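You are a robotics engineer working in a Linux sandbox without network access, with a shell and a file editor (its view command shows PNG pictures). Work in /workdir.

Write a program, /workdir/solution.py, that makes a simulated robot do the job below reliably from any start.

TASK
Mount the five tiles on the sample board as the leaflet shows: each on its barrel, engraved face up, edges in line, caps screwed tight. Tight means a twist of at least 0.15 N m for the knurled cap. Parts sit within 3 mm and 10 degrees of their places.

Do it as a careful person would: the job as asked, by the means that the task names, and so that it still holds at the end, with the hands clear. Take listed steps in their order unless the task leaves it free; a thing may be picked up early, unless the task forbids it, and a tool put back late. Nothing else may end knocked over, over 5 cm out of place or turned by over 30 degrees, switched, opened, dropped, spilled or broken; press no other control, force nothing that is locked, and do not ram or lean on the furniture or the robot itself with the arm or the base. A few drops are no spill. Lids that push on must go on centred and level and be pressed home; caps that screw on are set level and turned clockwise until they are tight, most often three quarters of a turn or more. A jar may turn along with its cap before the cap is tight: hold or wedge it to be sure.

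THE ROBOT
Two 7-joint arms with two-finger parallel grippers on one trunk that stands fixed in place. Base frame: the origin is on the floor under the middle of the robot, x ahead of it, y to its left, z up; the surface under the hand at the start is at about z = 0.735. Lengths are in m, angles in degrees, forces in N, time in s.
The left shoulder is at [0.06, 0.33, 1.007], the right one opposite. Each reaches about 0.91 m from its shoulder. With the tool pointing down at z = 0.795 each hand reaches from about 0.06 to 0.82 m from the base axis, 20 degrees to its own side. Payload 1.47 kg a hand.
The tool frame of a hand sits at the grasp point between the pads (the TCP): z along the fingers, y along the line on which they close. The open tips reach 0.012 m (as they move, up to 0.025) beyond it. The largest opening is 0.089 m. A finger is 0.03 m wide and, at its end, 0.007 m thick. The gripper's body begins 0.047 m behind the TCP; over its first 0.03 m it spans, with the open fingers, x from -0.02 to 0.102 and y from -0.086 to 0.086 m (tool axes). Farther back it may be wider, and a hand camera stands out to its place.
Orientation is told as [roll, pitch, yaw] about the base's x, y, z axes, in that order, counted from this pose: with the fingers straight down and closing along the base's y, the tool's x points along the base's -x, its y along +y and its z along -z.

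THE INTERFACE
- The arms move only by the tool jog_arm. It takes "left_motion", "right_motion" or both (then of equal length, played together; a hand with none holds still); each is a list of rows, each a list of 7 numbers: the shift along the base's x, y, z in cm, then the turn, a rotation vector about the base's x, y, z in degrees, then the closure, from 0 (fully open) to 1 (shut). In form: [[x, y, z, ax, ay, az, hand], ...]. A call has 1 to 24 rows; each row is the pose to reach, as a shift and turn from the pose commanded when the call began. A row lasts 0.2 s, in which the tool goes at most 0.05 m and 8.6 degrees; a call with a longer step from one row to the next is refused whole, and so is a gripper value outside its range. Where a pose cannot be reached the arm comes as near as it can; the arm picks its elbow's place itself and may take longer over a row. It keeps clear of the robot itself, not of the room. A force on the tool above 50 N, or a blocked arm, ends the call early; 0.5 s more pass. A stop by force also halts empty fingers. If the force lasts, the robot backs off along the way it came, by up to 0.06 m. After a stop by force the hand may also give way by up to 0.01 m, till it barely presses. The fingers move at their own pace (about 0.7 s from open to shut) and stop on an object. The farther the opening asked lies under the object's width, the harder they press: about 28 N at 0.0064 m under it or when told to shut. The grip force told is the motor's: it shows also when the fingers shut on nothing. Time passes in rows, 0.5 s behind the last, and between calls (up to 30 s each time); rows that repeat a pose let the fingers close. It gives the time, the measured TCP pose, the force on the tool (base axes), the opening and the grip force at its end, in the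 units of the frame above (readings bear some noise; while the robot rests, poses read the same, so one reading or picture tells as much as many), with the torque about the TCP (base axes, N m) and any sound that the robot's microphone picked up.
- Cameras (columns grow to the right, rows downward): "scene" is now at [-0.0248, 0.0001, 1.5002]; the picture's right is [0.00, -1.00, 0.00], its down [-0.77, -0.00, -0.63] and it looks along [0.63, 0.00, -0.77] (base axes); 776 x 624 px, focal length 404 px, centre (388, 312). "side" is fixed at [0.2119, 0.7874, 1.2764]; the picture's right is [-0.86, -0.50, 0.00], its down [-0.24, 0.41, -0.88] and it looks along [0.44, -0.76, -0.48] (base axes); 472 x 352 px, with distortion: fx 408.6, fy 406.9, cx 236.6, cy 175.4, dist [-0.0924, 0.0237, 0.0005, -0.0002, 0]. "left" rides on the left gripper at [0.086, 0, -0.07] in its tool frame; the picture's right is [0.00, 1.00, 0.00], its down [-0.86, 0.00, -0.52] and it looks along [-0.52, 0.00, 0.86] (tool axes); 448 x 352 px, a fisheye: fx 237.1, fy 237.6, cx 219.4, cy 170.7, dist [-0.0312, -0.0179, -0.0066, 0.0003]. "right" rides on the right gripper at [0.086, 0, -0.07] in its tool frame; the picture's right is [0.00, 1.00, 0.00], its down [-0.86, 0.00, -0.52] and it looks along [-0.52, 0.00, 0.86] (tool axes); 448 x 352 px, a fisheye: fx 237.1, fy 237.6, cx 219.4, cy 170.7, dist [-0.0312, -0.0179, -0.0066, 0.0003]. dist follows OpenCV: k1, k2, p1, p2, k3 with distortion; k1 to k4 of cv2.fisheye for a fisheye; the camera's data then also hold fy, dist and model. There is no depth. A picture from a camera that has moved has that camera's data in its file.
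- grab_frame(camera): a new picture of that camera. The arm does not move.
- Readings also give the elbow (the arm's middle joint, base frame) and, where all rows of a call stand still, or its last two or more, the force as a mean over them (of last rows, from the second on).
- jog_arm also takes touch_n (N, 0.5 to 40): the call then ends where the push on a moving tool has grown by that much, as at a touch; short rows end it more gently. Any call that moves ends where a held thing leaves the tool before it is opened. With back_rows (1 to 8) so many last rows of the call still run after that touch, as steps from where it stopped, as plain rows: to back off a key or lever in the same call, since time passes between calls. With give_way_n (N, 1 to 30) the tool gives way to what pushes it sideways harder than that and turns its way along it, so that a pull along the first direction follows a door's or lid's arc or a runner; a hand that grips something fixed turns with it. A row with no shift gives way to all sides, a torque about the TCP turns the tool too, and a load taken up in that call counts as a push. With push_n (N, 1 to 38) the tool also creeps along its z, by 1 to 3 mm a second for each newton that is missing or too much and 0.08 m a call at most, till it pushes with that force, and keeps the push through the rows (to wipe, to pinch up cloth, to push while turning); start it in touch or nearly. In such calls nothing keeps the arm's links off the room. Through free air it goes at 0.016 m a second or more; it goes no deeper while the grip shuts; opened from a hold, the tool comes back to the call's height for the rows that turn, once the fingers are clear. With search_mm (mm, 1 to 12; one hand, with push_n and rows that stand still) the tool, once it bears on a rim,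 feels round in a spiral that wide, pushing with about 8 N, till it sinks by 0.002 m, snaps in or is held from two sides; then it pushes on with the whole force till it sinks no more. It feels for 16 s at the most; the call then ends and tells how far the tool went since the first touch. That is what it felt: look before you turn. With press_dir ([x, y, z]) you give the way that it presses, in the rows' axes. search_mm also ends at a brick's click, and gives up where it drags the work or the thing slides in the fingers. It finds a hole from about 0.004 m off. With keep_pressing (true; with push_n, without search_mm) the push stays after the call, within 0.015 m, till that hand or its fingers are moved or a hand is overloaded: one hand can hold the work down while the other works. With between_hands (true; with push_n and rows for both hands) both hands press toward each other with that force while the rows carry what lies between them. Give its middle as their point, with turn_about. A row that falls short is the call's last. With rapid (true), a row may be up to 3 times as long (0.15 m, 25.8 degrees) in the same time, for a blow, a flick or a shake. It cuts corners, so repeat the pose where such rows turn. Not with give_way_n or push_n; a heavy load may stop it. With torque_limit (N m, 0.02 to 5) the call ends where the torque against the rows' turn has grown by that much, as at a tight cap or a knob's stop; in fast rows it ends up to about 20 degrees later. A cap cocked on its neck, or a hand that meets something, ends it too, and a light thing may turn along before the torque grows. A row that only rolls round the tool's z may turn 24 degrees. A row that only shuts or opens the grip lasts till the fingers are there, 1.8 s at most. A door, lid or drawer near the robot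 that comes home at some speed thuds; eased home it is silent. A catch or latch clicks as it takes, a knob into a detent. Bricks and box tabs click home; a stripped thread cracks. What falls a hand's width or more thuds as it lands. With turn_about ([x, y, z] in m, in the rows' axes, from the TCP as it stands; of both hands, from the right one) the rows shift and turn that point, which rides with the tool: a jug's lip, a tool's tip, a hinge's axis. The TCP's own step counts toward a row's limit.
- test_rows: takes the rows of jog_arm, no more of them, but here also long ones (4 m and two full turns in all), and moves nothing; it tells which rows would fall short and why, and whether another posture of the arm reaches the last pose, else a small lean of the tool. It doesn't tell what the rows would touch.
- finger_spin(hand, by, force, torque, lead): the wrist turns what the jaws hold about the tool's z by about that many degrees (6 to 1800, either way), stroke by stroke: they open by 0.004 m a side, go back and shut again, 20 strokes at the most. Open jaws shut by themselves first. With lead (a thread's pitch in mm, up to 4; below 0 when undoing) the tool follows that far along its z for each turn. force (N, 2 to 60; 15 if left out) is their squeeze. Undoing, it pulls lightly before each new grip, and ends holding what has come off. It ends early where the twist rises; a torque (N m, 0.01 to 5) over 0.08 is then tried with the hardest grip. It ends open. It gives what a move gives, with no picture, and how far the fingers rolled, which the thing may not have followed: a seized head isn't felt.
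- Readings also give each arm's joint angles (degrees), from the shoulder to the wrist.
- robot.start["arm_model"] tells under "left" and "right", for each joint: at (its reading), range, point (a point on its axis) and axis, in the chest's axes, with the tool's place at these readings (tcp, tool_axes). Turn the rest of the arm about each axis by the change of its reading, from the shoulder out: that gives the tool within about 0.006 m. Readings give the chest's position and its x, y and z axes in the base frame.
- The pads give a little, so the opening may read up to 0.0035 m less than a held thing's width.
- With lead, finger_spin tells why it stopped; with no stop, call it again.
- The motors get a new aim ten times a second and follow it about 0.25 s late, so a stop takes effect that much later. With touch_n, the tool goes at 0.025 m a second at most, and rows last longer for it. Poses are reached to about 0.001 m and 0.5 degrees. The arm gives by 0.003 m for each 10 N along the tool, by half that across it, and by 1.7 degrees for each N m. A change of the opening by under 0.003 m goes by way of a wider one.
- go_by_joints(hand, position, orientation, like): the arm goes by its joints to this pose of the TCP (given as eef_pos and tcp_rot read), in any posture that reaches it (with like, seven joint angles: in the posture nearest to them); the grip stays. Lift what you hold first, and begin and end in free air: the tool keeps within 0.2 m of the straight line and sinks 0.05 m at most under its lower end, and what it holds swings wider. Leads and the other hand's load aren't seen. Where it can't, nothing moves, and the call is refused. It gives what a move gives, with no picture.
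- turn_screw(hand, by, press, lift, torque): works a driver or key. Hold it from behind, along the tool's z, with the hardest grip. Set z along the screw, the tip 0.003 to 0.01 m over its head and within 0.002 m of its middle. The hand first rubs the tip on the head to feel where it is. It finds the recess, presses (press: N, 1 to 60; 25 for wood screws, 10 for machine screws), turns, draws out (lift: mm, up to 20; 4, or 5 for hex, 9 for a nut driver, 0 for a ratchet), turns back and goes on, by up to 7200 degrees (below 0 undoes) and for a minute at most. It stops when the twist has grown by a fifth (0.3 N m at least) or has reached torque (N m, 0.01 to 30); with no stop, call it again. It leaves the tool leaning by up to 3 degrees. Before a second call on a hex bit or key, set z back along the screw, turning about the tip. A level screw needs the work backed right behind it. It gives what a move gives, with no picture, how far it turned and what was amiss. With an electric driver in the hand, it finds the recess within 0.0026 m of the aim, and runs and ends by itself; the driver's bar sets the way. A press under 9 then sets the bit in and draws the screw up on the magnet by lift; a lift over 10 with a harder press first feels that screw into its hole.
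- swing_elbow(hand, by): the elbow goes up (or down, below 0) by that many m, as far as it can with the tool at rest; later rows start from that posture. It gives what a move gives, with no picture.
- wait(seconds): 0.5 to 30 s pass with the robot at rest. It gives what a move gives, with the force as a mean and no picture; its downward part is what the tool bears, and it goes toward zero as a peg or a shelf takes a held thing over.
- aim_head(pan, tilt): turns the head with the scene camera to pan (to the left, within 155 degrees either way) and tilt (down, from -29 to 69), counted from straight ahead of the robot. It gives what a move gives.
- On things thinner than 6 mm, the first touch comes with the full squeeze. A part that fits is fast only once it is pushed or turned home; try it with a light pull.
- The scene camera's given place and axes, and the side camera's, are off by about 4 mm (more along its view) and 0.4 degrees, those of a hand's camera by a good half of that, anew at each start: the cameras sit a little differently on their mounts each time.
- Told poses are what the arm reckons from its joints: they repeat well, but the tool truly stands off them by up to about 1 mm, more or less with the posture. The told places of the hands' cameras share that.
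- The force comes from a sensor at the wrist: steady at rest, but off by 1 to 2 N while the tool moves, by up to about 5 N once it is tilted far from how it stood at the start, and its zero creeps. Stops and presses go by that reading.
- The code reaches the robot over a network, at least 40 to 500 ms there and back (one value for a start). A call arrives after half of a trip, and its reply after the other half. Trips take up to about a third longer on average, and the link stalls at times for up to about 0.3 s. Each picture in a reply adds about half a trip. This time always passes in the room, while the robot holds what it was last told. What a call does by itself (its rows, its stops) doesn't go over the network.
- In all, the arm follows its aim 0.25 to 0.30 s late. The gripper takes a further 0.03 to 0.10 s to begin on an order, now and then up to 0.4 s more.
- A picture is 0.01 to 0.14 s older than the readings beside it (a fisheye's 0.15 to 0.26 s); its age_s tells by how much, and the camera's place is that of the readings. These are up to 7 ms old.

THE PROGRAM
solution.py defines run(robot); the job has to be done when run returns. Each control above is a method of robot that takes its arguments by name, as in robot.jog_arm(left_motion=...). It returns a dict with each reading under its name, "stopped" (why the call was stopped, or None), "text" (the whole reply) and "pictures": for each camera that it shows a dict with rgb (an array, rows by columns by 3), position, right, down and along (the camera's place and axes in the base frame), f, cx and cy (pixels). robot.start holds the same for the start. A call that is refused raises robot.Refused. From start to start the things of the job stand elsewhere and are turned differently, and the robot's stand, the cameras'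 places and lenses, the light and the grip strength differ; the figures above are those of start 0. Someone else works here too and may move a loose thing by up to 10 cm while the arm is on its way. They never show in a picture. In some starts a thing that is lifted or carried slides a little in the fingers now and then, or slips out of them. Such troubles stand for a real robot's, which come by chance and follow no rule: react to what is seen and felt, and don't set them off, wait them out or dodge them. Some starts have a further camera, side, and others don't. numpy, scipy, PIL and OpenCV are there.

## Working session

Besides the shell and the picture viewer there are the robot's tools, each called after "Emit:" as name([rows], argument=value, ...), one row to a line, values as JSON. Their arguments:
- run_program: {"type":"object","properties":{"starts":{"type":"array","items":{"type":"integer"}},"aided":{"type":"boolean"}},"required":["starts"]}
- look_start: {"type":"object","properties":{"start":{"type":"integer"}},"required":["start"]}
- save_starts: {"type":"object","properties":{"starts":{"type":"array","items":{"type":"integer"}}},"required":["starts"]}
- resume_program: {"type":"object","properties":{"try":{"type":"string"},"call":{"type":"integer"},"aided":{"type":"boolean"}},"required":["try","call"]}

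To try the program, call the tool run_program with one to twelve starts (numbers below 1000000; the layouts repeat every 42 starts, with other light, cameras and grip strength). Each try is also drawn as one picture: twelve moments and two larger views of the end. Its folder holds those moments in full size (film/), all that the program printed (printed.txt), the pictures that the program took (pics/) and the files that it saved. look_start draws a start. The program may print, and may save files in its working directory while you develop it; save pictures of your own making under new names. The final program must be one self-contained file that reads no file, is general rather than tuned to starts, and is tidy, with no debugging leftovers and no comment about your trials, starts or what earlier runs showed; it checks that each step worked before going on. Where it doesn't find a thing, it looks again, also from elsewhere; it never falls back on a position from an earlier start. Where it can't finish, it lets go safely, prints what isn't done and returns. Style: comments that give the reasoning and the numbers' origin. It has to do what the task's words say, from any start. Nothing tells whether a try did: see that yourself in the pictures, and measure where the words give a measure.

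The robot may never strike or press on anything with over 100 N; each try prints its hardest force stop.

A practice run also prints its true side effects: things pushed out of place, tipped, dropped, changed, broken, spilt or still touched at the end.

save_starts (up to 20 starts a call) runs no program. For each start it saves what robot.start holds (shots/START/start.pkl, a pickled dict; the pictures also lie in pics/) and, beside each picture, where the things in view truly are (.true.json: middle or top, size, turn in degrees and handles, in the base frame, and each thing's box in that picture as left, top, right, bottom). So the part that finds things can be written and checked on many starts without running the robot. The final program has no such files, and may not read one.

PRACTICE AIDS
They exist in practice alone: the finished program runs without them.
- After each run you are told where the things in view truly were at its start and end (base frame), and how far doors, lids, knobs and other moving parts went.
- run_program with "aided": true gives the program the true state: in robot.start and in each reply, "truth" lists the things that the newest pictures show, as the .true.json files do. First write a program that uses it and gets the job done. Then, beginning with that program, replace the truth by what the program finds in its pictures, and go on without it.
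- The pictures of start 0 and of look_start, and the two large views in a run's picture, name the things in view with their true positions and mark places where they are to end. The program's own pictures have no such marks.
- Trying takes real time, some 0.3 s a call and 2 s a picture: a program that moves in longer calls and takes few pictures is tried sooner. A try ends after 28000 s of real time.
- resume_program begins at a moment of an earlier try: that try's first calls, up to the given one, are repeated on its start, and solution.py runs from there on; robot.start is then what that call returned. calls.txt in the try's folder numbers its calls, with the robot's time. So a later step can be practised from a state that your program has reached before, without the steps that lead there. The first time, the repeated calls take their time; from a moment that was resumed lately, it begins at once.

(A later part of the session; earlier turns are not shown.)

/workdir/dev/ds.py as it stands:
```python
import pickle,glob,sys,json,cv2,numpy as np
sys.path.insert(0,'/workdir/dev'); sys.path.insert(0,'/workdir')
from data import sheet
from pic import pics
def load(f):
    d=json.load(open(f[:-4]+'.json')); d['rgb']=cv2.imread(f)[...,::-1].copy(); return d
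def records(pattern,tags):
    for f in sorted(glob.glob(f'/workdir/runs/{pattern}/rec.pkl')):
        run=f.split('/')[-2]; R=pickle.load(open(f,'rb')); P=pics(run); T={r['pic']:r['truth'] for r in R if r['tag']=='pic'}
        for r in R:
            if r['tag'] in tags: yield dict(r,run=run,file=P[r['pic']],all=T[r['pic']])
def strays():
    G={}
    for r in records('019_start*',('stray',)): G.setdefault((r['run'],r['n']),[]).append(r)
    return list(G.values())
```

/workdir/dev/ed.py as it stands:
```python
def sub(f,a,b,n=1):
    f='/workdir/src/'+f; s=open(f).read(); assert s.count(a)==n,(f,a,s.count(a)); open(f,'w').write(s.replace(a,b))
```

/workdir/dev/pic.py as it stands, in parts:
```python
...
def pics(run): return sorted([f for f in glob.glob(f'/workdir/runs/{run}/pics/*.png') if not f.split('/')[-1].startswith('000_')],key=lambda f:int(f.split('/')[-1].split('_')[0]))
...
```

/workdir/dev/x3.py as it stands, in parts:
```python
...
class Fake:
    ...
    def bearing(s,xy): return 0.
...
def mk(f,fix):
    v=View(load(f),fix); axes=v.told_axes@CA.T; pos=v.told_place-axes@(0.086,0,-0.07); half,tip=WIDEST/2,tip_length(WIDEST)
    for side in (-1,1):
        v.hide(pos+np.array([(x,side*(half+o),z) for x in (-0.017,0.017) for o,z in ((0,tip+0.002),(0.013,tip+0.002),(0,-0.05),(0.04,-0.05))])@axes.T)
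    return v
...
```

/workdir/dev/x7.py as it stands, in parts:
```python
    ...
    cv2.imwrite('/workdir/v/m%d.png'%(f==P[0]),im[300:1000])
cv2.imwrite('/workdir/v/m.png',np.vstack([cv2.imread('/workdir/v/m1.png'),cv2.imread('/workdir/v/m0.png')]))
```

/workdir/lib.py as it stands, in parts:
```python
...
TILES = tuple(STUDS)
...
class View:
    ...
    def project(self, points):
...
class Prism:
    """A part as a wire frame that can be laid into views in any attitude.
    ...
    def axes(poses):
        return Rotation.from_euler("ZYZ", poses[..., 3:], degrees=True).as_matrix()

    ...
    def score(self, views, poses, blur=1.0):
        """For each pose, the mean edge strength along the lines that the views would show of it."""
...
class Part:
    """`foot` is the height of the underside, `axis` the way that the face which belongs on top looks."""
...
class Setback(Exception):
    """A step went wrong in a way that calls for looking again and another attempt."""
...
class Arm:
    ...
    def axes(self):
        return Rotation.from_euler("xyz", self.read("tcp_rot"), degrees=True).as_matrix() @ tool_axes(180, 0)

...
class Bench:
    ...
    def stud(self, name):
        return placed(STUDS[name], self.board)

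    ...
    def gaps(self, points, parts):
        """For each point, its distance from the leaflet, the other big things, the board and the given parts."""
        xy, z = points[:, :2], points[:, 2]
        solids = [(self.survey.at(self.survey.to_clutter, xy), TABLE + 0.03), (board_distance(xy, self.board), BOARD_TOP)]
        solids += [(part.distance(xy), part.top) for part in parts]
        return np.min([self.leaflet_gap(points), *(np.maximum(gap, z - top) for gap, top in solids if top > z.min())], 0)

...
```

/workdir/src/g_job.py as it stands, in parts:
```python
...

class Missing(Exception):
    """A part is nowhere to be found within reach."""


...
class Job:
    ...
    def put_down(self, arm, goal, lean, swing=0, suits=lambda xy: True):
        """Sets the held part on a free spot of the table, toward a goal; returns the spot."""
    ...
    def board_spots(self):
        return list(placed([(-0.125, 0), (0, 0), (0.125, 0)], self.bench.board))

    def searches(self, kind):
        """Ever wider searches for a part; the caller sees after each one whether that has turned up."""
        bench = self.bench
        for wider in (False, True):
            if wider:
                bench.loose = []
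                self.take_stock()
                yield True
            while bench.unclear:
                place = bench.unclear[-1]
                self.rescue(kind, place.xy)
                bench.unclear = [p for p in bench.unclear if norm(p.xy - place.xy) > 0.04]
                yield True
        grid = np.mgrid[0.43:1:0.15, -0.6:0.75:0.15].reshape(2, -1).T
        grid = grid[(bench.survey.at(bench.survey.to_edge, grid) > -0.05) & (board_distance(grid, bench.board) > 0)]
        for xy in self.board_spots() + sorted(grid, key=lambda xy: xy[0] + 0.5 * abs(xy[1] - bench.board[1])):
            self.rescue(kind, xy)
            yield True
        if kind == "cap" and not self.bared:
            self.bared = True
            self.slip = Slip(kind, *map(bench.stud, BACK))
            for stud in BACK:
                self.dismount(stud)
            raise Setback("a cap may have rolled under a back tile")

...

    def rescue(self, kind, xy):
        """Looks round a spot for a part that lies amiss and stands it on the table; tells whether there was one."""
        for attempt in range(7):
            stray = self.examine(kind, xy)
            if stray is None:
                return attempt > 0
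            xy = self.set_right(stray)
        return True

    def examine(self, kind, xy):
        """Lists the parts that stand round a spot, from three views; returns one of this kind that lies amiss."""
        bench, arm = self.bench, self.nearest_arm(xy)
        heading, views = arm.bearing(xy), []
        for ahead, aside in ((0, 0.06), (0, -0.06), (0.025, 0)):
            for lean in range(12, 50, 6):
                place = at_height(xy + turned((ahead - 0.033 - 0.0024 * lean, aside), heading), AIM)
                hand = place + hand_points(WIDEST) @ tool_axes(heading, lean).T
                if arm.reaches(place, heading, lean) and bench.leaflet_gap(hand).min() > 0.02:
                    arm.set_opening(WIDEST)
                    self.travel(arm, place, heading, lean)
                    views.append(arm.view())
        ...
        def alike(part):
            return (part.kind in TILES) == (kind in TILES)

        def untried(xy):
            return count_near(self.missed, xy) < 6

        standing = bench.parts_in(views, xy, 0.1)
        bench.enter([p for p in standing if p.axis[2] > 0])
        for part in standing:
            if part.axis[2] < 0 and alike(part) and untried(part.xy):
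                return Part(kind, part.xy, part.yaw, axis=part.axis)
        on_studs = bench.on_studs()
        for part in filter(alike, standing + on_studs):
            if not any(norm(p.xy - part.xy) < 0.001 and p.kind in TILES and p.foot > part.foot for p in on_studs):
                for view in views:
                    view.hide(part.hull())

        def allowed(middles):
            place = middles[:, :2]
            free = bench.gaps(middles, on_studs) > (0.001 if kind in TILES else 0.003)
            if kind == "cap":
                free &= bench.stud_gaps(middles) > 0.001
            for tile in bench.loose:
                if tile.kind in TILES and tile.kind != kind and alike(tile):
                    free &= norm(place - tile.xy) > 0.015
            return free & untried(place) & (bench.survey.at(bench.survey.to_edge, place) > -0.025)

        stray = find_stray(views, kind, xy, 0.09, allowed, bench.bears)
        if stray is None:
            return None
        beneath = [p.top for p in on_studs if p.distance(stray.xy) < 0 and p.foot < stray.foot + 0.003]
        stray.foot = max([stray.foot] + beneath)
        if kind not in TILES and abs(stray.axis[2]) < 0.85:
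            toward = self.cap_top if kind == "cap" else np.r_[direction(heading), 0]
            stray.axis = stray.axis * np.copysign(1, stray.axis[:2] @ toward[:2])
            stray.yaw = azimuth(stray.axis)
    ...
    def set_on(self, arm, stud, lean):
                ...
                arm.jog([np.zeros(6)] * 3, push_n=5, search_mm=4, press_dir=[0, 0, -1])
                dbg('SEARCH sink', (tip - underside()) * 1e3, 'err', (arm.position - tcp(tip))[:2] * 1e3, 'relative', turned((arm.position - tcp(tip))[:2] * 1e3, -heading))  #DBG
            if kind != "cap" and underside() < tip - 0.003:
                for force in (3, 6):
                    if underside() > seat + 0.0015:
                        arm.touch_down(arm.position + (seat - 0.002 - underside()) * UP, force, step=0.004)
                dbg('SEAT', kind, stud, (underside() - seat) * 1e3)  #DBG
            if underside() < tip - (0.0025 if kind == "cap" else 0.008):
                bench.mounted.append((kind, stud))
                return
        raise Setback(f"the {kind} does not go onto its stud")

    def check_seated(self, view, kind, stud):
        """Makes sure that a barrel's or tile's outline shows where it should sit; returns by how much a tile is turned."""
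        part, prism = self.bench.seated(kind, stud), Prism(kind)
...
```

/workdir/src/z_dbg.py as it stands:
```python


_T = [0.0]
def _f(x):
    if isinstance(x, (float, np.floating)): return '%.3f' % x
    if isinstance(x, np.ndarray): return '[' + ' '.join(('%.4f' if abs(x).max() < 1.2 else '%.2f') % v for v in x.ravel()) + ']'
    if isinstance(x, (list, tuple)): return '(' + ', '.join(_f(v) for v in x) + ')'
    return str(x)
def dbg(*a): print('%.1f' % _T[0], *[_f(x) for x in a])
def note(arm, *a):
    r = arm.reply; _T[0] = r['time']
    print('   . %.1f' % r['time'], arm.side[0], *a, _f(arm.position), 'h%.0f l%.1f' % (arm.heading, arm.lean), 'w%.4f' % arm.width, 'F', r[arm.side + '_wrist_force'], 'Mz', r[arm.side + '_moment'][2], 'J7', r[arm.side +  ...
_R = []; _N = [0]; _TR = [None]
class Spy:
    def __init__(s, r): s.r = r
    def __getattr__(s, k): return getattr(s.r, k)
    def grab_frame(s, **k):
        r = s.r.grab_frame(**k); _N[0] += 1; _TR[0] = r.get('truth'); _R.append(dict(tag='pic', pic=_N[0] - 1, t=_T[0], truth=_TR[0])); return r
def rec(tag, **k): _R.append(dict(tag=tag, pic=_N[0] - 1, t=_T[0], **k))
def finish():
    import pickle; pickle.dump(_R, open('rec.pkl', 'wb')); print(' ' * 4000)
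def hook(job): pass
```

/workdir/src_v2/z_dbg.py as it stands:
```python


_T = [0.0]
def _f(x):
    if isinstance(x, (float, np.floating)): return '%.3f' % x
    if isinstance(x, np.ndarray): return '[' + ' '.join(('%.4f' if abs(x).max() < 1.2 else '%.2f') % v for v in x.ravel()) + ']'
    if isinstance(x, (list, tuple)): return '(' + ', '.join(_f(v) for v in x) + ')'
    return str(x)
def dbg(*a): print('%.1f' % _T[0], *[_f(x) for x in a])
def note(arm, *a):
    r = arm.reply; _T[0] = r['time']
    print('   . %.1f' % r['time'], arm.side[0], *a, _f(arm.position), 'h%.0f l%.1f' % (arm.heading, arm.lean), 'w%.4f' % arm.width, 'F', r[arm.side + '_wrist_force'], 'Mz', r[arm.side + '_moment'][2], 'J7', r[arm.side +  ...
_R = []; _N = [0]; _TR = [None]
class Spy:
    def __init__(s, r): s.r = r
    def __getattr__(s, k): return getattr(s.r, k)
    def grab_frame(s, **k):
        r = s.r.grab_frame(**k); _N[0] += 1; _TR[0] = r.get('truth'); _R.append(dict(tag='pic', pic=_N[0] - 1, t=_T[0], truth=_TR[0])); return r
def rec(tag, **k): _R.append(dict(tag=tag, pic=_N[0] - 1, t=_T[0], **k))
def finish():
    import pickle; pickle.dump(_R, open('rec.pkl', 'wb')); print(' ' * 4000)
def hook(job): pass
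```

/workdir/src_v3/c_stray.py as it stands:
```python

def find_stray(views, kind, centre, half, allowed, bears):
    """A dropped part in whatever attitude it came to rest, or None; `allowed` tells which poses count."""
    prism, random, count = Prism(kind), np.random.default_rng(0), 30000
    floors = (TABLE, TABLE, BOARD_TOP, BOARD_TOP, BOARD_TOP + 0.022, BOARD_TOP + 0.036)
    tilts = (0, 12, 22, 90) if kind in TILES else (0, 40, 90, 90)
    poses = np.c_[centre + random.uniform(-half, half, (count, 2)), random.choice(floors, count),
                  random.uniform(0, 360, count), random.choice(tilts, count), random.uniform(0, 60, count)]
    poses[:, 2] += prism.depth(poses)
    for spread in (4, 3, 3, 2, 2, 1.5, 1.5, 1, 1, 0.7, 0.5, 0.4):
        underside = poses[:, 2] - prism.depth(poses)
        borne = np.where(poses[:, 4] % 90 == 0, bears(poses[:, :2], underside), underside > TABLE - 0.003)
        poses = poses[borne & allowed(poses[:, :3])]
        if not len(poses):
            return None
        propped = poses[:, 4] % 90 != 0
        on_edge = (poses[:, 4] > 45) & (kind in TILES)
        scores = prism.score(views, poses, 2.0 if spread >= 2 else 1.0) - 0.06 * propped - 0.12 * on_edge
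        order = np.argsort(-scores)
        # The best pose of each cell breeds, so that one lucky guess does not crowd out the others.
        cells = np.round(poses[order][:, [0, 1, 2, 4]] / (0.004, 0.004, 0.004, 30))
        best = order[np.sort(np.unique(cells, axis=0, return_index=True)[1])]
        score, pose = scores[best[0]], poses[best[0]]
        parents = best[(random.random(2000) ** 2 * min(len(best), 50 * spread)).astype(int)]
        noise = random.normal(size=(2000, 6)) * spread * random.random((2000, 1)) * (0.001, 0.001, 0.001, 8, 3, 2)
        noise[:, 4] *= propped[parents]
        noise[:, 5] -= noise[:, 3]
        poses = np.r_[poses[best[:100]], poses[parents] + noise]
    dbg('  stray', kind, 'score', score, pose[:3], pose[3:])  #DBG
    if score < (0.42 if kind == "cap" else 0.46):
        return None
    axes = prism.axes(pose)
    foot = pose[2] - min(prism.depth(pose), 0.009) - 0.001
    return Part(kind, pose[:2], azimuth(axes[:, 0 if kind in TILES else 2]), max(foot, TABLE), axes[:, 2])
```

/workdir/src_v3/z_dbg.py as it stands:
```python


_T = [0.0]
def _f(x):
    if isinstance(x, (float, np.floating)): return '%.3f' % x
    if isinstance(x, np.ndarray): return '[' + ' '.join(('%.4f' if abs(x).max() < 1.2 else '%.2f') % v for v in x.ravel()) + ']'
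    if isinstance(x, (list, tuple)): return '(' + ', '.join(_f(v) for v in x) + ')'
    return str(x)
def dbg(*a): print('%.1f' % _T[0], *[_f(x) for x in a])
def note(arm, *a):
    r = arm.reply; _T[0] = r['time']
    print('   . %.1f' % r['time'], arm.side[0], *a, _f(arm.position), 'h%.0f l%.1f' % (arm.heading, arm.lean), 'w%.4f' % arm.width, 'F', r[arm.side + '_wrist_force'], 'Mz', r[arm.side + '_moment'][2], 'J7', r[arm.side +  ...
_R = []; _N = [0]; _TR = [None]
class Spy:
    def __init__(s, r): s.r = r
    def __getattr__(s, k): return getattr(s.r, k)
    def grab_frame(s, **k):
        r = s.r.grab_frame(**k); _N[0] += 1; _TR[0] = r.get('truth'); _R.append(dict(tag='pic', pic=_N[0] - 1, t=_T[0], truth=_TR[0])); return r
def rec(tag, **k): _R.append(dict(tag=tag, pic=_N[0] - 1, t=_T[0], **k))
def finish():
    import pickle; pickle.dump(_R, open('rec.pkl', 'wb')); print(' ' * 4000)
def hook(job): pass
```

```bash
cd /workdir/dev; python3 - <<'E'
from ed import sub
sub('c_stray.py','''def find_stray(views, kind, centre, half, allowed, bears):
    """A dropped part in whatever attitude it came to rest, or None; `allowed` tells which poses count."""''','''def find_stray(views, kind, centre, allowed, bears, lenient):
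    """A dropped part in whatever attitude it came to rest, or None; `allowed` tells which poses count."""''')
sub('c_stray.py','(0, 12, 22, 90) if kind in TILES','(0, 0, 12, 22, 40, 65, 90) if kind in TILES')
sub('c_stray.py','random.uniform(-half, half, (count, 2))','random.uniform(-0.09, 0.09, (count, 2))')
sub('c_stray.py','''        scores = prism.score(views, poses, 2.0 if spread >= 2 else 1.0) - 0.06 * propped - 0.12 * on_edge
''','''        scores = prism.score(views, poses, 2.0 if spread >= 2 else 1.0) - np.maximum(0.06 * propped, 0.12 * on_edge)
''')
sub('c_stray.py','if score < (0.42 if kind == "cap" else 0.46):','if score < (0.38 if lenient else 0.42 if kind == "cap" else 0.46):')
sub('g_job.py','''    def rescue(self, kind, xy):
        """Looks round a spot for a part that lies amiss and stands it on the table; tells whether there was one."""
        for attempt in range(7):
            stray = self.examine(kind, xy)
''','''    def rescue(self, kind, xy, swing=0, lenient=False):
        """Looks round a spot for a part that lies amiss and stands it on the table; tells whether there was one."""
        for attempt in range(7):
            stray = self.examine(kind, xy, swing, lenient and attempt == 0)
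''')
sub('g_job.py','def examine(self, kind, xy):','def examine(self, kind, xy, swing, lenient):')
sub('g_job.py','heading, views = arm.bearing(xy), []','heading, views = arm.bearing(xy) + swing, []')
sub('g_job.py','''                return Part(kind, part.xy, part.yaw, axis=part.axis)
        on_studs = bench.on_studs()
''','''                return Part(kind, part.xy, part.yaw, axis=part.axis)
        if kind in TILES and any(part.kind == kind for part in standing):
            return None
        on_studs = bench.on_studs()
        solids = on_studs + [p for p in bench.loose if p.kind in TILES and not alike(p)]
''')
sub('g_job.py','free = bench.gaps(middles, on_studs) >','free = bench.gaps(middles, solids) >')
sub('g_job.py','find_stray(views, kind, xy, 0.09, allowed, bench.bears)','find_stray(views, kind, xy, allowed, bench.bears, lenient)')
sub('g_job.py','''            self.rescue(kind, xy)
            yield True
        if kind == "cap" and not self.bared:''','''            self.rescue(kind, xy)
            yield True
        for look in CLOSER_LOOKS:
            for xy in self.board_spots():
                self.rescue(kind, xy, *look)
                yield True
        if kind == "cap" and not self.bared:''')
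sub('g_job.py','''

class Missing(Exception):''','''CLOSER_LOOKS = ((80, False), (-80, False), (40, True), (-40, True), (0, True))


class Missing(Exception):''')
sub('g_job.py','''                bench.mounted.append((kind, stud))
                return
        raise Setback(f"the {kind} does not go onto its stud")
''','''                bench.mounted.append((kind, stud))
                return
        self.put_down(arm, bench.stud(stud), arm.grip_lean)
        any(self.rescue(kind, bench.stud(stud), *look) for look in CLOSER_LOOKS)
        raise Setback(f"the {kind} does not go onto its stud")
''')
E
sed -i 's/log.clear(); s=job.examine(r\[.kind.\],r\[.centre.\])/log.clear(); s=job.examine(r["kind"],r["centre"],0,False)/' x3.py
cd ..; sed -n 1,12p src/g_job.py; sh build.sh dev/hook.py; cd dev; python3 x3.py '026_start227' tile 900 960;  python3 x3.py '025_start184' tile 300 520; python3 x3.py 024_start201 tile 600 660
```

```text
STEPS = ([("short barrel", stud) for stud in FRONT] + [("tall barrel", stud) for stud in BACK]
         + [(stud, stud) for stud in TILES] + [("cap", stud) for stud in TILES])
CLOSER_LOOKS = ((80, False), (-80, False), (40, True), (-40, True), (0, True))


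class Missing(Exception):
    """A part is nowhere to be found within reach."""


def count_near(places, xy):
start227 910 teal 0.58 [0.486 0.345 0.77 ] 37 [([0.487, 0.343, 0.768], 35)]
start227 943 teal 0.38 [0.563 0.296 0.764] 81 [([0.461, 0.32, 0.775], 70)]
start227 950 teal 0.35 [0.564 0.314 0.764] 81 [([0.461, 0.32, 0.775], 70)]
start227 958 teal 0.34 [0.558 0.201 0.779] 75 []
start184 310 white 0.66 [0.436 0.487 0.741] -1 [([0.409, 0.6, 0.762], 90)]
start184 341 white 0.60 [0.409 0.601 0.765] 89 [([0.409, 0.6, 0.762], 90)]
start184 357 white [([0.389, 0.582, 0.739], 180)]
start184 398 white [([0.46, 0.542, 0.739], 0)]
start184 504 black 0.68 [ 0.539 -0.344  0.761] 90 [([0.539, -0.345, 0.762], 90)]
start201 609 teal 0.31 [0.494 0.114 0.774] 90 []
start201 617 teal 0.57 [0.546 0.042 0.776] 90 [([0.547, 0.042, 0.776], 90)]
start201 626 teal 0.30 [0.528 0.255 0.75 ] 0 []
start201 635 teal 0.30 [0.478 0.203 0.782] 69 []
start201 650 teal 0.55 [0.547 0.042 0.777] 90 [([0.547, 0.042, 0.776], 90)]
```

```bash
cd /workdir/dev; cat > x10.py <<'E'
from x3 import *
r=[r for r in records('026_start227',('examine',)) if 940<r['t']<945][0]
P=pics(r['run']); views=[mk(P[r['pic']-k],r['fix']) for k in range(3)][::-1]
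pr=Prism('teal'); rng=np.random.default_rng(0)
poses=np.c_[np.array([0.461,0.32,0.775])+rng.normal(size=(20000,3))*0.001,rng.uniform(0,360,20000),rng.normal(size=20000)*2+70,rng.uniform(0,60,20000)]
for k in range(6):
    s=pr.score(views,poses); o=np.argsort(-s)[:50]; best=poses[o[0]]; print(s[o[0]],best.round(3))
    poses=np.r_[poses[o],np.repeat(poses[o],40,0)+rng.normal(size=(2000,6))*(5e-4,5e-4,5e-4,1,1,1)]
print([pr.score([v],best[None]) for v in views],pr.score(views,best[None],2.0))
ims=[]
for v in views:
    im=cv2.resize((v.rgb*(0.5+0.5*v.usable[...,None])).astype(np.uint8)[...,::-1],None,fx=3,fy=3,interpolation=cv2.INTER_CUBIC)
    uv=v.project(best[:3]+pr.corners[[0,2]].reshape(-1,3)@pr.axes(best).T)*3+1
    for p in uv: cv2.circle(im,tuple(p.astype(int)),1,(0,0,255),-1)
    c=uv.mean(0).astype(int); ims.append(im[c[1]-200:c[1]+200,c[0]-200:c[0]+200])
cv2.imwrite('/workdir/v/m.png',np.hstack(ims))
E
python3 x10.py
```

```text
0.7032612433743118 [  0.459   0.321   0.776 141.031  70.404  25.982]
0.7032612433743118 [  0.459   0.321   0.776 141.031  70.404  25.982]
0.7203950104627417 [  0.459   0.321   0.775 140.991  70.108  27.664]
0.7257134659270786 [  0.46    0.321   0.776 141.436  70.483  27.462]
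0.7257134659270786 [  0.46    0.321   0.776 141.436  70.483  27.462]
0.7259771649989788 [  0.46    0.321   0.776 141.1    70.545  27.382]
[array([0.73023964]), array([0.75858422]), array([0.68910764])] [0.74157347]
```

View /workdir/v/m.png

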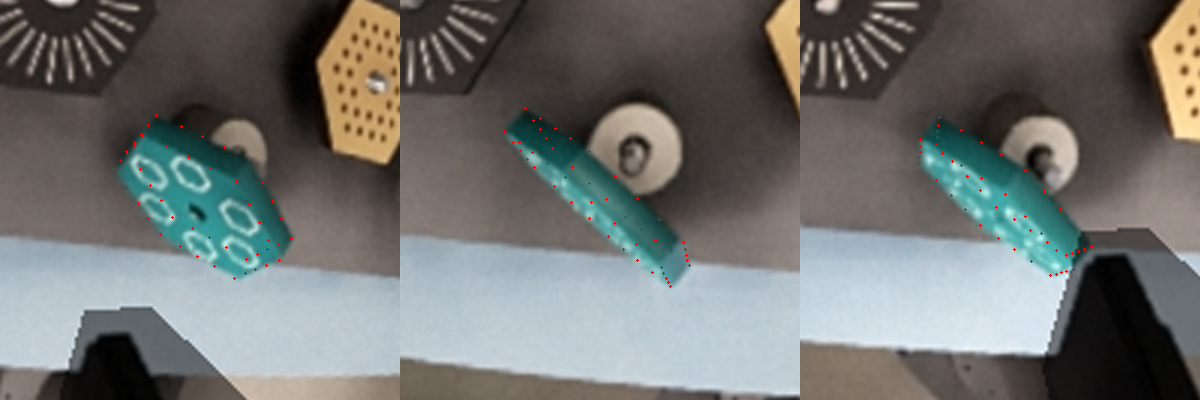

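```bash
cd /workdir/dev; python3 - <<'E'
from ed import sub
sub('c_stray.py','''    prism, random, count = Prism(kind), np.random.default_rng(0), 30000
''','''    prism, random, count = Prism(kind), RANDOM, 30000
''')
sub('c_stray.py','''def find_stray(''','''RANDOM = np.random.default_rng(0)


def find_stray(''')
sub('c_stray.py','np.maximum(0.06 * propped, 0.12 * on_edge)','0.06 * propped - 0.12 * on_edge')
E
cd ..; sh build.sh dev/hook.py; cd dev; cat > x11.py <<'E'
from x3 import *
import time
for run,t0,t1 in (('026_start227',940,952),('025_start184',340,342),('024_start201',616,618)):
  for r in records(run,('examine',)):
    if t0<r['t']<t1:
        t=time.time(); print(run,r['t'],[('%.2f'%l[0][3],int(l[0][5][1])) for s,l in (examine(r) for _ in range(8))],(time.time()-t)/8,flush=True)
E
python3 x11.py
```

```text
026_start227 943.2 [('0.31', 0), ('0.31', 0), ('0.31', 0), ('0.32', 74), ('0.31', 0), ('0.31', 0), ('0.31', 74), ('0.31', 0)] 1.8155312538146973
026_start227 949.5 [('0.44', 69), ('0.28', 79), ('0.26', 0), ('0.26', 0), ('0.26', 0), ('0.26', 0), ('0.29', 81), ('0.26', 0)] 3.247375965118408
025_start184 341.3 [('0.57', 90), ('0.60', 90), ('0.63', 90), ('0.56', 90), ('0.63', 90), ('0.62', 90), ('0.52', 90), ('0.61', 90)] 1.9375760555267334
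024_start201 616.8 [('0.55', 90), ('0.56', 90), ('0.56', 90), ('0.57', 90), ('0.50', 90), ('0.42', 90), ('0.55', 90), ('0.27', 0)] 2.6811401546001434
```

```bash
cd /workdir && ls -la src dev | head -80 && wc -l src/*.py && cat build.sh
```

```text
dev:
total 19704
drwxr-xr-x  2 agent agent     4096 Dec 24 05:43 .
drwxr-xr-x 13 agent agent     4096 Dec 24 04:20 ..
-rw-r--r--  1 agent agent      392 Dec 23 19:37 crop.py
-rw-r--r--  1 agent agent      723 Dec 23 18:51 data.py
-rw-r--r--  1 agent agent     3201 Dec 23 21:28 dropexp.py
-rw-r--r--  1 agent agent      727 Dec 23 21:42 ds.py
-rw-r--r--  1 agent agent     1030 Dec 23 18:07 e1.py
-rw-r--r--  1 agent agent     1164 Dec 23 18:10 e2.py
-rw-r--r--  1 agent agent     2383 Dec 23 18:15 e3.py
-rw-r--r--  1 agent agent      962 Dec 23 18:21 e4.py
-rw-r--r--  1 agent agent     1507 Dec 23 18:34 e5.py
-rw-r--r--  1 agent agent     1821 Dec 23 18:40 e6.py
-rw-r--r--  1 agent agent     1134 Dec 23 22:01 e7.py
-rw-r--r--  1 agent agent      136 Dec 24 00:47 ed.py
-rw-r--r--  1 agent agent      403 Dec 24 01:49 ev.sh
-rw-r--r--  1 agent agent     1547 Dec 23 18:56 fix.pkl
-rw-r--r--  1 agent agent      984 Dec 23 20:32 held.py
-rw-r--r--  1 agent agent 19792972 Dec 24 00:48 holes.pkl
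-rw-r--r--  1 agent agent     3695 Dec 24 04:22 hook.py
-rw-r--r--  1 agent agent     3477 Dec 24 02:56 hook0.py
-rw-r--r--  1 agent agent     1625 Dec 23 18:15 lib0.py
-rw-r--r--  1 agent agent     1700 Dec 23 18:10 lib1.py
-rw-r--r--  1 agent agent      475 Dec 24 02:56 mkhook.py
-rw-r--r--  1 agent agent      643 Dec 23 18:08 mont.py
-rw-r--r--  1 agent agent      468 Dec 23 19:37 pic.py
-rw-r--r--  1 agent agent      642 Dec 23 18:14 t1.py
-rw-r--r--  1 agent agent      661 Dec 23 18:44 t2.py
-rw-r--r--  1 agent agent     1132 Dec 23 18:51 t3.py
-rw-r--r--  1 agent agent      881 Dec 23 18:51 t4.py
-rw-r--r--  1 agent agent     1870 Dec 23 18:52 t5.py
-rw-r--r--  1 agent agent     1291 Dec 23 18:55 t6.py
-rw-r--r--  1 agent agent      703 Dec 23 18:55 t7.py
-rw-r--r--  1 agent agent     1708 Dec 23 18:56 t8.py
-rw-r--r--  1 agent agent     1840 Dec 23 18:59 t9.py
-rw-r--r--  1 agent agent   102810 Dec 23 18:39 truth40.pkl
-rw-r--r--  1 agent agent      867 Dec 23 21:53 u1.py
-rw-r--r--  1 agent agent     1482 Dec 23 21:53 u2.py
-rw-r--r--  1 agent agent     1840 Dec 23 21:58 u3.py
-rw-r--r--  1 agent agent      480 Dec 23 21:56 u4.py
-rw-r--r--  1 agent agent     1743 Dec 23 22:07 u5.py
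-rw-r--r--  1 agent agent     2618 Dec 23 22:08 u6.py
-rw-r--r--  1 agent agent     1385 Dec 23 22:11 u7.py
-rw-r--r--  1 agent agent     3730 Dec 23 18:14 vis0.py
-rw-r--r--  1 agent agent      569 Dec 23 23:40 w1.py
-rw-r--r--  1 agent agent     1312 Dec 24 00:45 w2.py
-rw-r--r--  1 agent agent      842 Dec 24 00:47 w3.py
-rw-r--r--  1 agent agent     1414 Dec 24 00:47 w4.py
-rw-r--r--  1 agent agent     1685 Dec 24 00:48 w5.py
-rw-r--r--  1 agent agent      984 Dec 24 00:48 w6.py
-rw-r--r--  1 agent agent    36143 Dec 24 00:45 wb.pkl
-rw-r--r--  1 agent agent      914 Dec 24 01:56 x1.py
-rw-r--r--  1 agent agent     1091 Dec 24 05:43 x10.py
-rw-r--r--  1 agent agent      330 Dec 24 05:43 x11.py
-rw-r--r--  1 agent agent     1045 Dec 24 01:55 x2.py
-rw-r--r--  1 agent agent     2138 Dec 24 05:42 x3.py
-rw-r--r--  1 agent agent      682 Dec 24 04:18 x4.py
-rw-r--r--  1 agent agent      530 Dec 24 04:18 x5.py
-rw-r--r--  1 agent agent      750 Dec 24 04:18 x6.py
-rw-r--r--  1 agent agent     1562 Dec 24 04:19 x7.py
-rw-r--r--  1 agent agent     1412 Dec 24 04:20 x8.py
-rw-r--r--  1 agent agent     1910 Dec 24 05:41 x9.py

src:
total 108
drwxr-xr-x  2 agent agent  4096 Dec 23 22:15 .
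drwxr-xr-x 13 agent agent  4096 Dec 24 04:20 ..
-rw-r--r--  1 agent agent  6996 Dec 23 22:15 a_base.py
-rw-r--r--  1 agent agent  3528 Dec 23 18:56 b_fit.py
-rw-r--r--  1 agent agent  2409 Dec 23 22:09 b_prism.py
-rw-r--r--  1 agent agent 11851 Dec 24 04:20 c_see.py
-rw-r--r--  1 agent agent  2253 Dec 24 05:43 c_stray.py
-rw-r--r--  1 agent agent  9911 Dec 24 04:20 d_arm.py
-rw-r--r--  1 agent agent  9859 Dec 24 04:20 e_bench.py
-rw-r--r--  1 agent agent  5570 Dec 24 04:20 f_screw.py
-rw-r--r--  1 agent agent 29133 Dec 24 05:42 g_job.py
-rw-r--r--  1 agent agent  1172 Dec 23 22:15 z_dbg.py
  166 src/a_base.py
   69 src/b_fit.py
   45 src/b_prism.py
  218 src/c_see.py
   38 src/c_stray.py
  219 src/d_arm.py
  171 src/e_bench.py
  130 src/f_screw.py
  590 src/g_job.py
   22 src/z_dbg.py
 1668 total
cd /workdir; cat src/[a-g]_*.py src/z_dbg.py $1 > solution.py; python3 -m py_compile solution.py; cat src/[a-g]_*.py src/z_dbg.py > lib.py; python3 -m pyflakes solution.py 2>/dev/null | head
```

```bash
cd /workdir && cat src/a_base.py src/b_fit.py src/b_prism.py
```

```text
import copy

import cv2
import numpy as np
from scipy import ndimage as ndi
from scipy.optimize import least_squares
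from scipy.spatial.transform import Rotation

TABLE = 0.735
BOARD_TOP = TABLE + 0.014
BOARD_HALF = np.array([0.170, 0.068])
STUDS = {"white": (-0.1247, -0.009), "beige": (0.0, -0.009), "black": (0.1247, -0.009),
         "red": (-0.06235, 0.027), "teal": (0.06235, 0.027)}
TILES = tuple(STUDS)
HEIGHT = {"short barrel": 0.014, "tall barrel": 0.028, "cap": 0.014, None: 0.028, **dict.fromkeys(TILES, 0.008)}
WIDTH = {"short barrel": 0.024, "tall barrel": 0.024, "cap": 0.022, None: 0.024, **dict.fromkeys(TILES, 0.054)}
UP = np.array([0.0, 0.0, 1.0])


def wrap(angle, period=360.0):
    return (angle + period / 2) % period - period / 2


def direction(angle):
    a = np.radians(angle)
    return np.stack([np.cos(a), np.sin(a)], -1)


def azimuth(vector):
    return np.degrees(np.arctan2(vector[1], vector[0]))


def turned(points, angle):
    c, s = direction(angle)
    return np.asarray(points, float) @ np.array([[c, s], [-s, c]])


def placed(points, pose):
    """Points of a thing's own frame in the base frame; pose is x, y, yaw."""
    return turned(points, pose[2]) + np.asarray(pose[:2])


def at_height(xy, z):
    xy = np.asarray(xy, float)
    return np.concatenate([xy, np.broadcast_to(z, xy.shape[:-1])[..., None]], -1)


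def norm(v):
    return np.linalg.norm(v, axis=-1)


def polygon_outline(sides, step):
    """Points and outward normals along sides given as (normal angle, distance, half length)."""
    points, normals = [], []
    for angle, distance, half in sides:
        for t in np.linspace(-half, half, int(2 * half / step) + 1):
            points.append(turned([distance, t], angle))
            normals.append(direction(angle))
    return np.array(points), np.array(normals)


def circle_outline(radius):
    normals = direction(np.arange(0, 360, 7.5))
    return radius * normals, normals


BOARD_OUTLINE = polygon_outline([(0, 0.170, 0.054), (180, 0.170, 0.054),
                                 (90, 0.068, 0.156), (270, 0.068, 0.156)], 0.004)
TILE_OUTLINE = polygon_outline([(a, 0.027, 0.013) for a in range(30, 360, 60)], 0.002)


class View:
    def __init__(self, picture, fix=np.zeros(6)):
        self.rgb = np.asarray(picture["rgb"], np.float32)
        u, _, vt = np.linalg.svd(np.column_stack([picture[k] for k in ("right", "down", "along")]))
        self.told_axes, self.told_place = u @ vt, np.array(picture["position"], float)
        self.focal = np.array([picture["f"], picture.get("fy", picture["f"])])
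        self.centre = np.array([picture["cx"], picture["cy"]])
        self.fisheye = picture["dist"] if picture.get("model") == "fisheye" else None
        self.usable = np.zeros(self.rgb.shape[:2], np.float32)
        self.usable[3:-3, 3:-3] = 1
        if self.fisheye is not None:
            rows, columns = np.indices(self.usable.shape)
            self.usable[(rows > 295) | (np.hypot(columns - self.centre[0], rows - self.centre[1]) > 220)] = 0
        self.crests = {}
        self.correct(fix)

    def correct(self, fix):
        self.place = self.told_place + self.told_axes @ fix[:3]
        self.axes = self.told_axes @ Rotation.from_rotvec(fix[3:]).as_matrix()

    def project(self, points):
        q = (np.asarray(points) - self.place) @ self.axes
        if self.fisheye is None:
            return q[..., :2] / np.maximum(q[..., 2:], 1e-3) * self.focal + self.centre
        r = norm(q[..., :2]) + 1e-12
        t = np.minimum(np.arctan2(r, q[..., 2]), 1.4)
        bent = t * np.polyval([*self.fisheye[::-1], 1], t * t)
        return q[..., :2] * (bent / r)[..., None] * self.focal + self.centre

    def sample(self, points):
        return self.pixels(self.project(points))

    def pixels(self, uv):
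        flat = uv.astype(np.float32).reshape(-1, uv.shape[-2], 2)
        rgb, usable = (cv2.remap(image, flat[..., 0], flat[..., 1], cv2.INTER_LINEAR)
                       for image in (self.rgb, self.usable))
        return rgb.reshape(*uv.shape[:-1], 3), usable.reshape(uv.shape[:-1]) > 0.99

    def hide(self, points):
        hull = cv2.convexHull(np.round(self.project(points)).astype(np.int32))
        cv2.fillConvexPoly(self.usable, hull, 0)
        self.crests.clear()

    def edges(self, blur):
        """The picture's edge field, thinned to the crests of the edges, with the usable mask as third layer."""
        if blur not in self.crests:
            (cos, sin), power = edge_field(self.rgb, self.usable > 0, blur)
            crest = np.sqrt(power / (ndi.maximum_filter(power, 5) + 1e-9))
            self.crests[blur] = np.dstack([cos * crest, sin * crest, self.usable]).astype(np.float32)
        return self.crests[blur]


def shades(rgb):
    """Brightness, warmth (red over blue) and greenness, as logarithms."""
    r, g, b = np.moveaxis(np.log(rgb + 8), -1, 0)
    return np.stack([(r + g + b) / 3, r - b, g - (r + b) / 2], -1)


def edge_field(rgb, usable, blur):
    """Edge strength from 0 to 1, split by the cosine and sine of twice the edge normal's angle."""
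    smooth = cv2.GaussianBlur(shades(rgb) * np.float32([0.7, 1, 1]), (0, 0), blur)
    gy, gx = np.gradient(smooth, axis=(0, 1))
    power = (gx * gx + gy * gy).sum(-1)
    inner = ndi.binary_erosion(usable, iterations=3)
    floor = 8 * np.median(power[inner]) + 1e-4 if inner.any() else 1
    return [(e.sum(-1) * inner / (power + floor)).astype(np.float32) for e in (gx * gx - gy * gy, 2 * gx * gy)], power


class Plan:
    def __init__(self, view, centre, half, step, z, blur=1.0):
        self.step = step
        n = np.round(np.broadcast_to(half, 2) / step).astype(int)
        self.xy = np.stack(np.meshgrid(*[centre[i] + step * np.arange(-n[i], n[i] + 1) for i in (0, 1)]), -1)
        self.rgb, self.usable = view.sample(at_height(self.xy, z))
        self.edges, _ = edge_field(self.rgb, self.usable, blur)

    def match(self, outline, yaws=(0,)):
        best = np.full(self.usable.shape, -1, np.float32)
        best_yaw = np.zeros(self.usable.shape)
        n = int(norm(outline[0]).max() / self.step) + 2
        for yaw in yaws:
            points, normals = turned(outline[0], yaw), turned(outline[1], yaw)
            column, row = (np.round(points / self.step).astype(int) + n).T
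            score = 0
            for edges, weight in zip(self.edges, (normals[:, 0] ** 2 - normals[:, 1] ** 2, 2 * normals.prod(1))):
                kernel = np.zeros((2 * n + 1, 2 * n + 1), np.float32)
                np.add.at(kernel, (row, column), weight / len(points))
                score = score + cv2.filter2D(edges, -1, kernel, borderType=cv2.BORDER_CONSTANT)
            best_yaw[score > best] = yaw
            best = np.maximum(best, score)
        return best, best_yaw

    def peaks(self, score, least, apart):
        top = (score >= least) & (score == ndi.maximum_filter(score, 2 * int(apart / self.step) + 1))
        return sorted(zip(*np.nonzero(top)), key=lambda i: -score[i])


def find_edges(view, points, normals, reach, to_table):
    """The strongest colour step within `reach` of each outline point, across the outline."""
    pixels = view.project(points)
    along = view.project(points + at_height(turned(normals, 90) * 1e-3, 0)) - pixels
    along /= norm(along)[:, None] + 1e-9
    across = turned(along, 90)
    per_mm = np.sum((view.project(points + at_height(normals * 1e-3, 0)) - pixels) * across, 1)
    across *= np.sign(per_mm)[:, None]
    width = np.clip(abs(per_mm) * reach * 1e3, 1.5, 14)
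    s = np.arange(-width.max() - 3, width.max() + 3, 0.25)
    lines = pixels[:, None] + s[:, None] * across[:, None]
    samples = [view.pixels(lines + k * along[:, None]) for k in (-1, 0, 1)]
    profile, usable = sum(rgb for rgb, _ in samples) / 3, samples[1][1]
    slope = ndi.gaussian_filter1d(profile, 2.5, axis=1, order=1)
    if to_table and usable[:, 0].any():
        inside = profile[usable[:, 0], 0] + 1
        slope = 3 * (slope[..., 2] - np.median(inside[:, 2] / inside[:, 0]) * slope[..., 0])
    else:
        slope = norm(slope)
    top = (slope == ndi.maximum_filter1d(slope, 3, axis=1)) & (abs(s) <= width[:, None])
    best = np.argmax(slope * top * (1 - 0.5 * (s / width[:, None]) ** 2), 1).clip(8, len(s) - 9)
    each = np.arange(len(points))
    before, peak, after = (slope[each, best + k] for k in (-1, 0, 1))
    offset = s[best] + 0.125 * (before - after) / np.minimum(before - 2 * peak + after, -1e-6)
    seen = usable[each, np.argmin(abs(s))] & usable[each, best - 8] & usable[each, best + 8]
    return pixels + offset[:, None] * across, across, seen, seen & top[each, best] & (peak > 0.5)


class Fit:
    """An outline laid onto the edges in one or more views."""

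    def __init__(self, views, outline, pose, z, reaches, spread, board=False):
        self.outline, self.z = outline, z
        spread = np.r_[spread, np.zeros(11 - len(spread))]
        free = spread > 0
        first = np.r_[pose, np.zeros(8)]
        state = first.copy()
        step = np.zeros(free.sum())

        def misfits(step):
            state[free] = first[free] + step * spread[free]
            found = []
            for view, (pixels, across, _, good) in zip(views, edges):
                if free[5]:
                    view.correct(state[5:])
                found.append(np.sum((view.project(self.points(state)[good]) - pixels[good]) * across[good], 1))
            return np.concatenate(found)

        for reach in reaches:
            points, normals = self.points(state), turned(outline[1], state[2])
            edges = [find_edges(view, points, normals, reach, board) for view in views]
            if board:
                for view, (_, _, seen, good) in zip(views, edges):
                    away = np.sum((points - view.place)[:, :2] * normals, 1) > 0
                    seen &= away
                    good &= away
            soft = 400 * reach
            result = least_squares(lambda step: np.r_[soft * np.arctan(misfits(step) / soft), step], step)
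            step = result.x
            off = misfits(step)
        self.pose, self.grown, self.raised, self.fix = state[:3], state[3], state[4], state[5:]
        self.seen = sum(e[2].sum() for e in edges)
        self.agree = np.sum(abs(off) < 0.8) / max(self.seen, 1)
        self.doubt = np.sqrt(np.diag(np.linalg.inv(result.jac.T @ result.jac))[:2]) * spread[:2]

    def points(self, state):
        return at_height(placed(self.outline[0] + state[3] * self.outline[1], state), self.z + state[4])


class Prism:
    """A part as a wire frame that can be laid into views in any attitude.

    A pose is a row of six: the part's middle, the azimuth and tilt of its axis, and its turn about that axis.
    """

    def __init__(self, kind):
        self.half = 0.0058 if kind == "cap" else HEIGHT[kind] / 2
        angles = np.arange(0, 360, 15.0)
        rim = direction(angles) * WIDTH[kind] / 2
        if kind in TILES:
            rim /= np.cos(np.radians(angles % 60 - 30))[:, None]
        self.corners = np.array([at_height(rim, z) for z in (self.half, 0, -self.half)])
        side = turned(np.roll(rim, -1, 0) - rim, -90)
        self.normals = at_height(side / norm(side)[:, None], 0)

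    @staticmethod
    def axes(poses):
        return Rotation.from_euler("ZYZ", poses[..., 3:], degrees=True).as_matrix()

    def depth(self, poses):
        """How far the part reaches below its middle."""
        return -np.min(self.axes(poses)[..., 2, :] @ self.corners.reshape(-1, 3).T, -1)

    def score(self, views, poses, blur=1.0):
        """For each pose, the mean edge strength along the lines that the views would show of it."""
        axes, scores = self.axes(poses), []
        points = poses[:, None, :3] + self.corners.reshape(-1, 3) @ axes.transpose(0, 2, 1)
        for view in views:
            eye = np.einsum("ni,nij->nj", view.place - poses[:, :3], axes)
            side = eye @ self.normals.T > np.sum(self.normals * self.corners[1], 1)
            rims = [(side ^ face) + 0.4 * (side & face) for face in (eye[:, 2:] > self.half, eye[:, 2:] < -self.half)]
            flanks = side ^ np.roll(side, 1, 1)
            top, waist, bottom = view.project(points).astype(np.float32).reshape(-1, 3, 24, 2).swapaxes(0, 1)
            start = np.hstack([top, bottom, top, bottom])
            end = np.hstack([np.roll(top, -1, 1), np.roll(bottom, -1, 1), waist, waist])
            (du, dv), (u, v) = np.moveaxis(end - start, -1, 0), np.moveaxis(end + start, -1, 0) / 2
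            length = np.hypot(du, dv) + 1e-6
            weight = np.hstack([*rims, flanks, flanks]) * length
            cos, sin, usable = np.moveaxis(cv2.remap(view.edges(blur), u, v, cv2.INTER_LINEAR), -1, 0)
            along = (cos * (dv * dv - du * du) - 2 * sin * du * dv) / length ** 2
            scores.append(np.sum(weight * (along + 0.25 * (1 - usable)), 1) / weight.sum(1))
        return np.mean(scores, 0)
```

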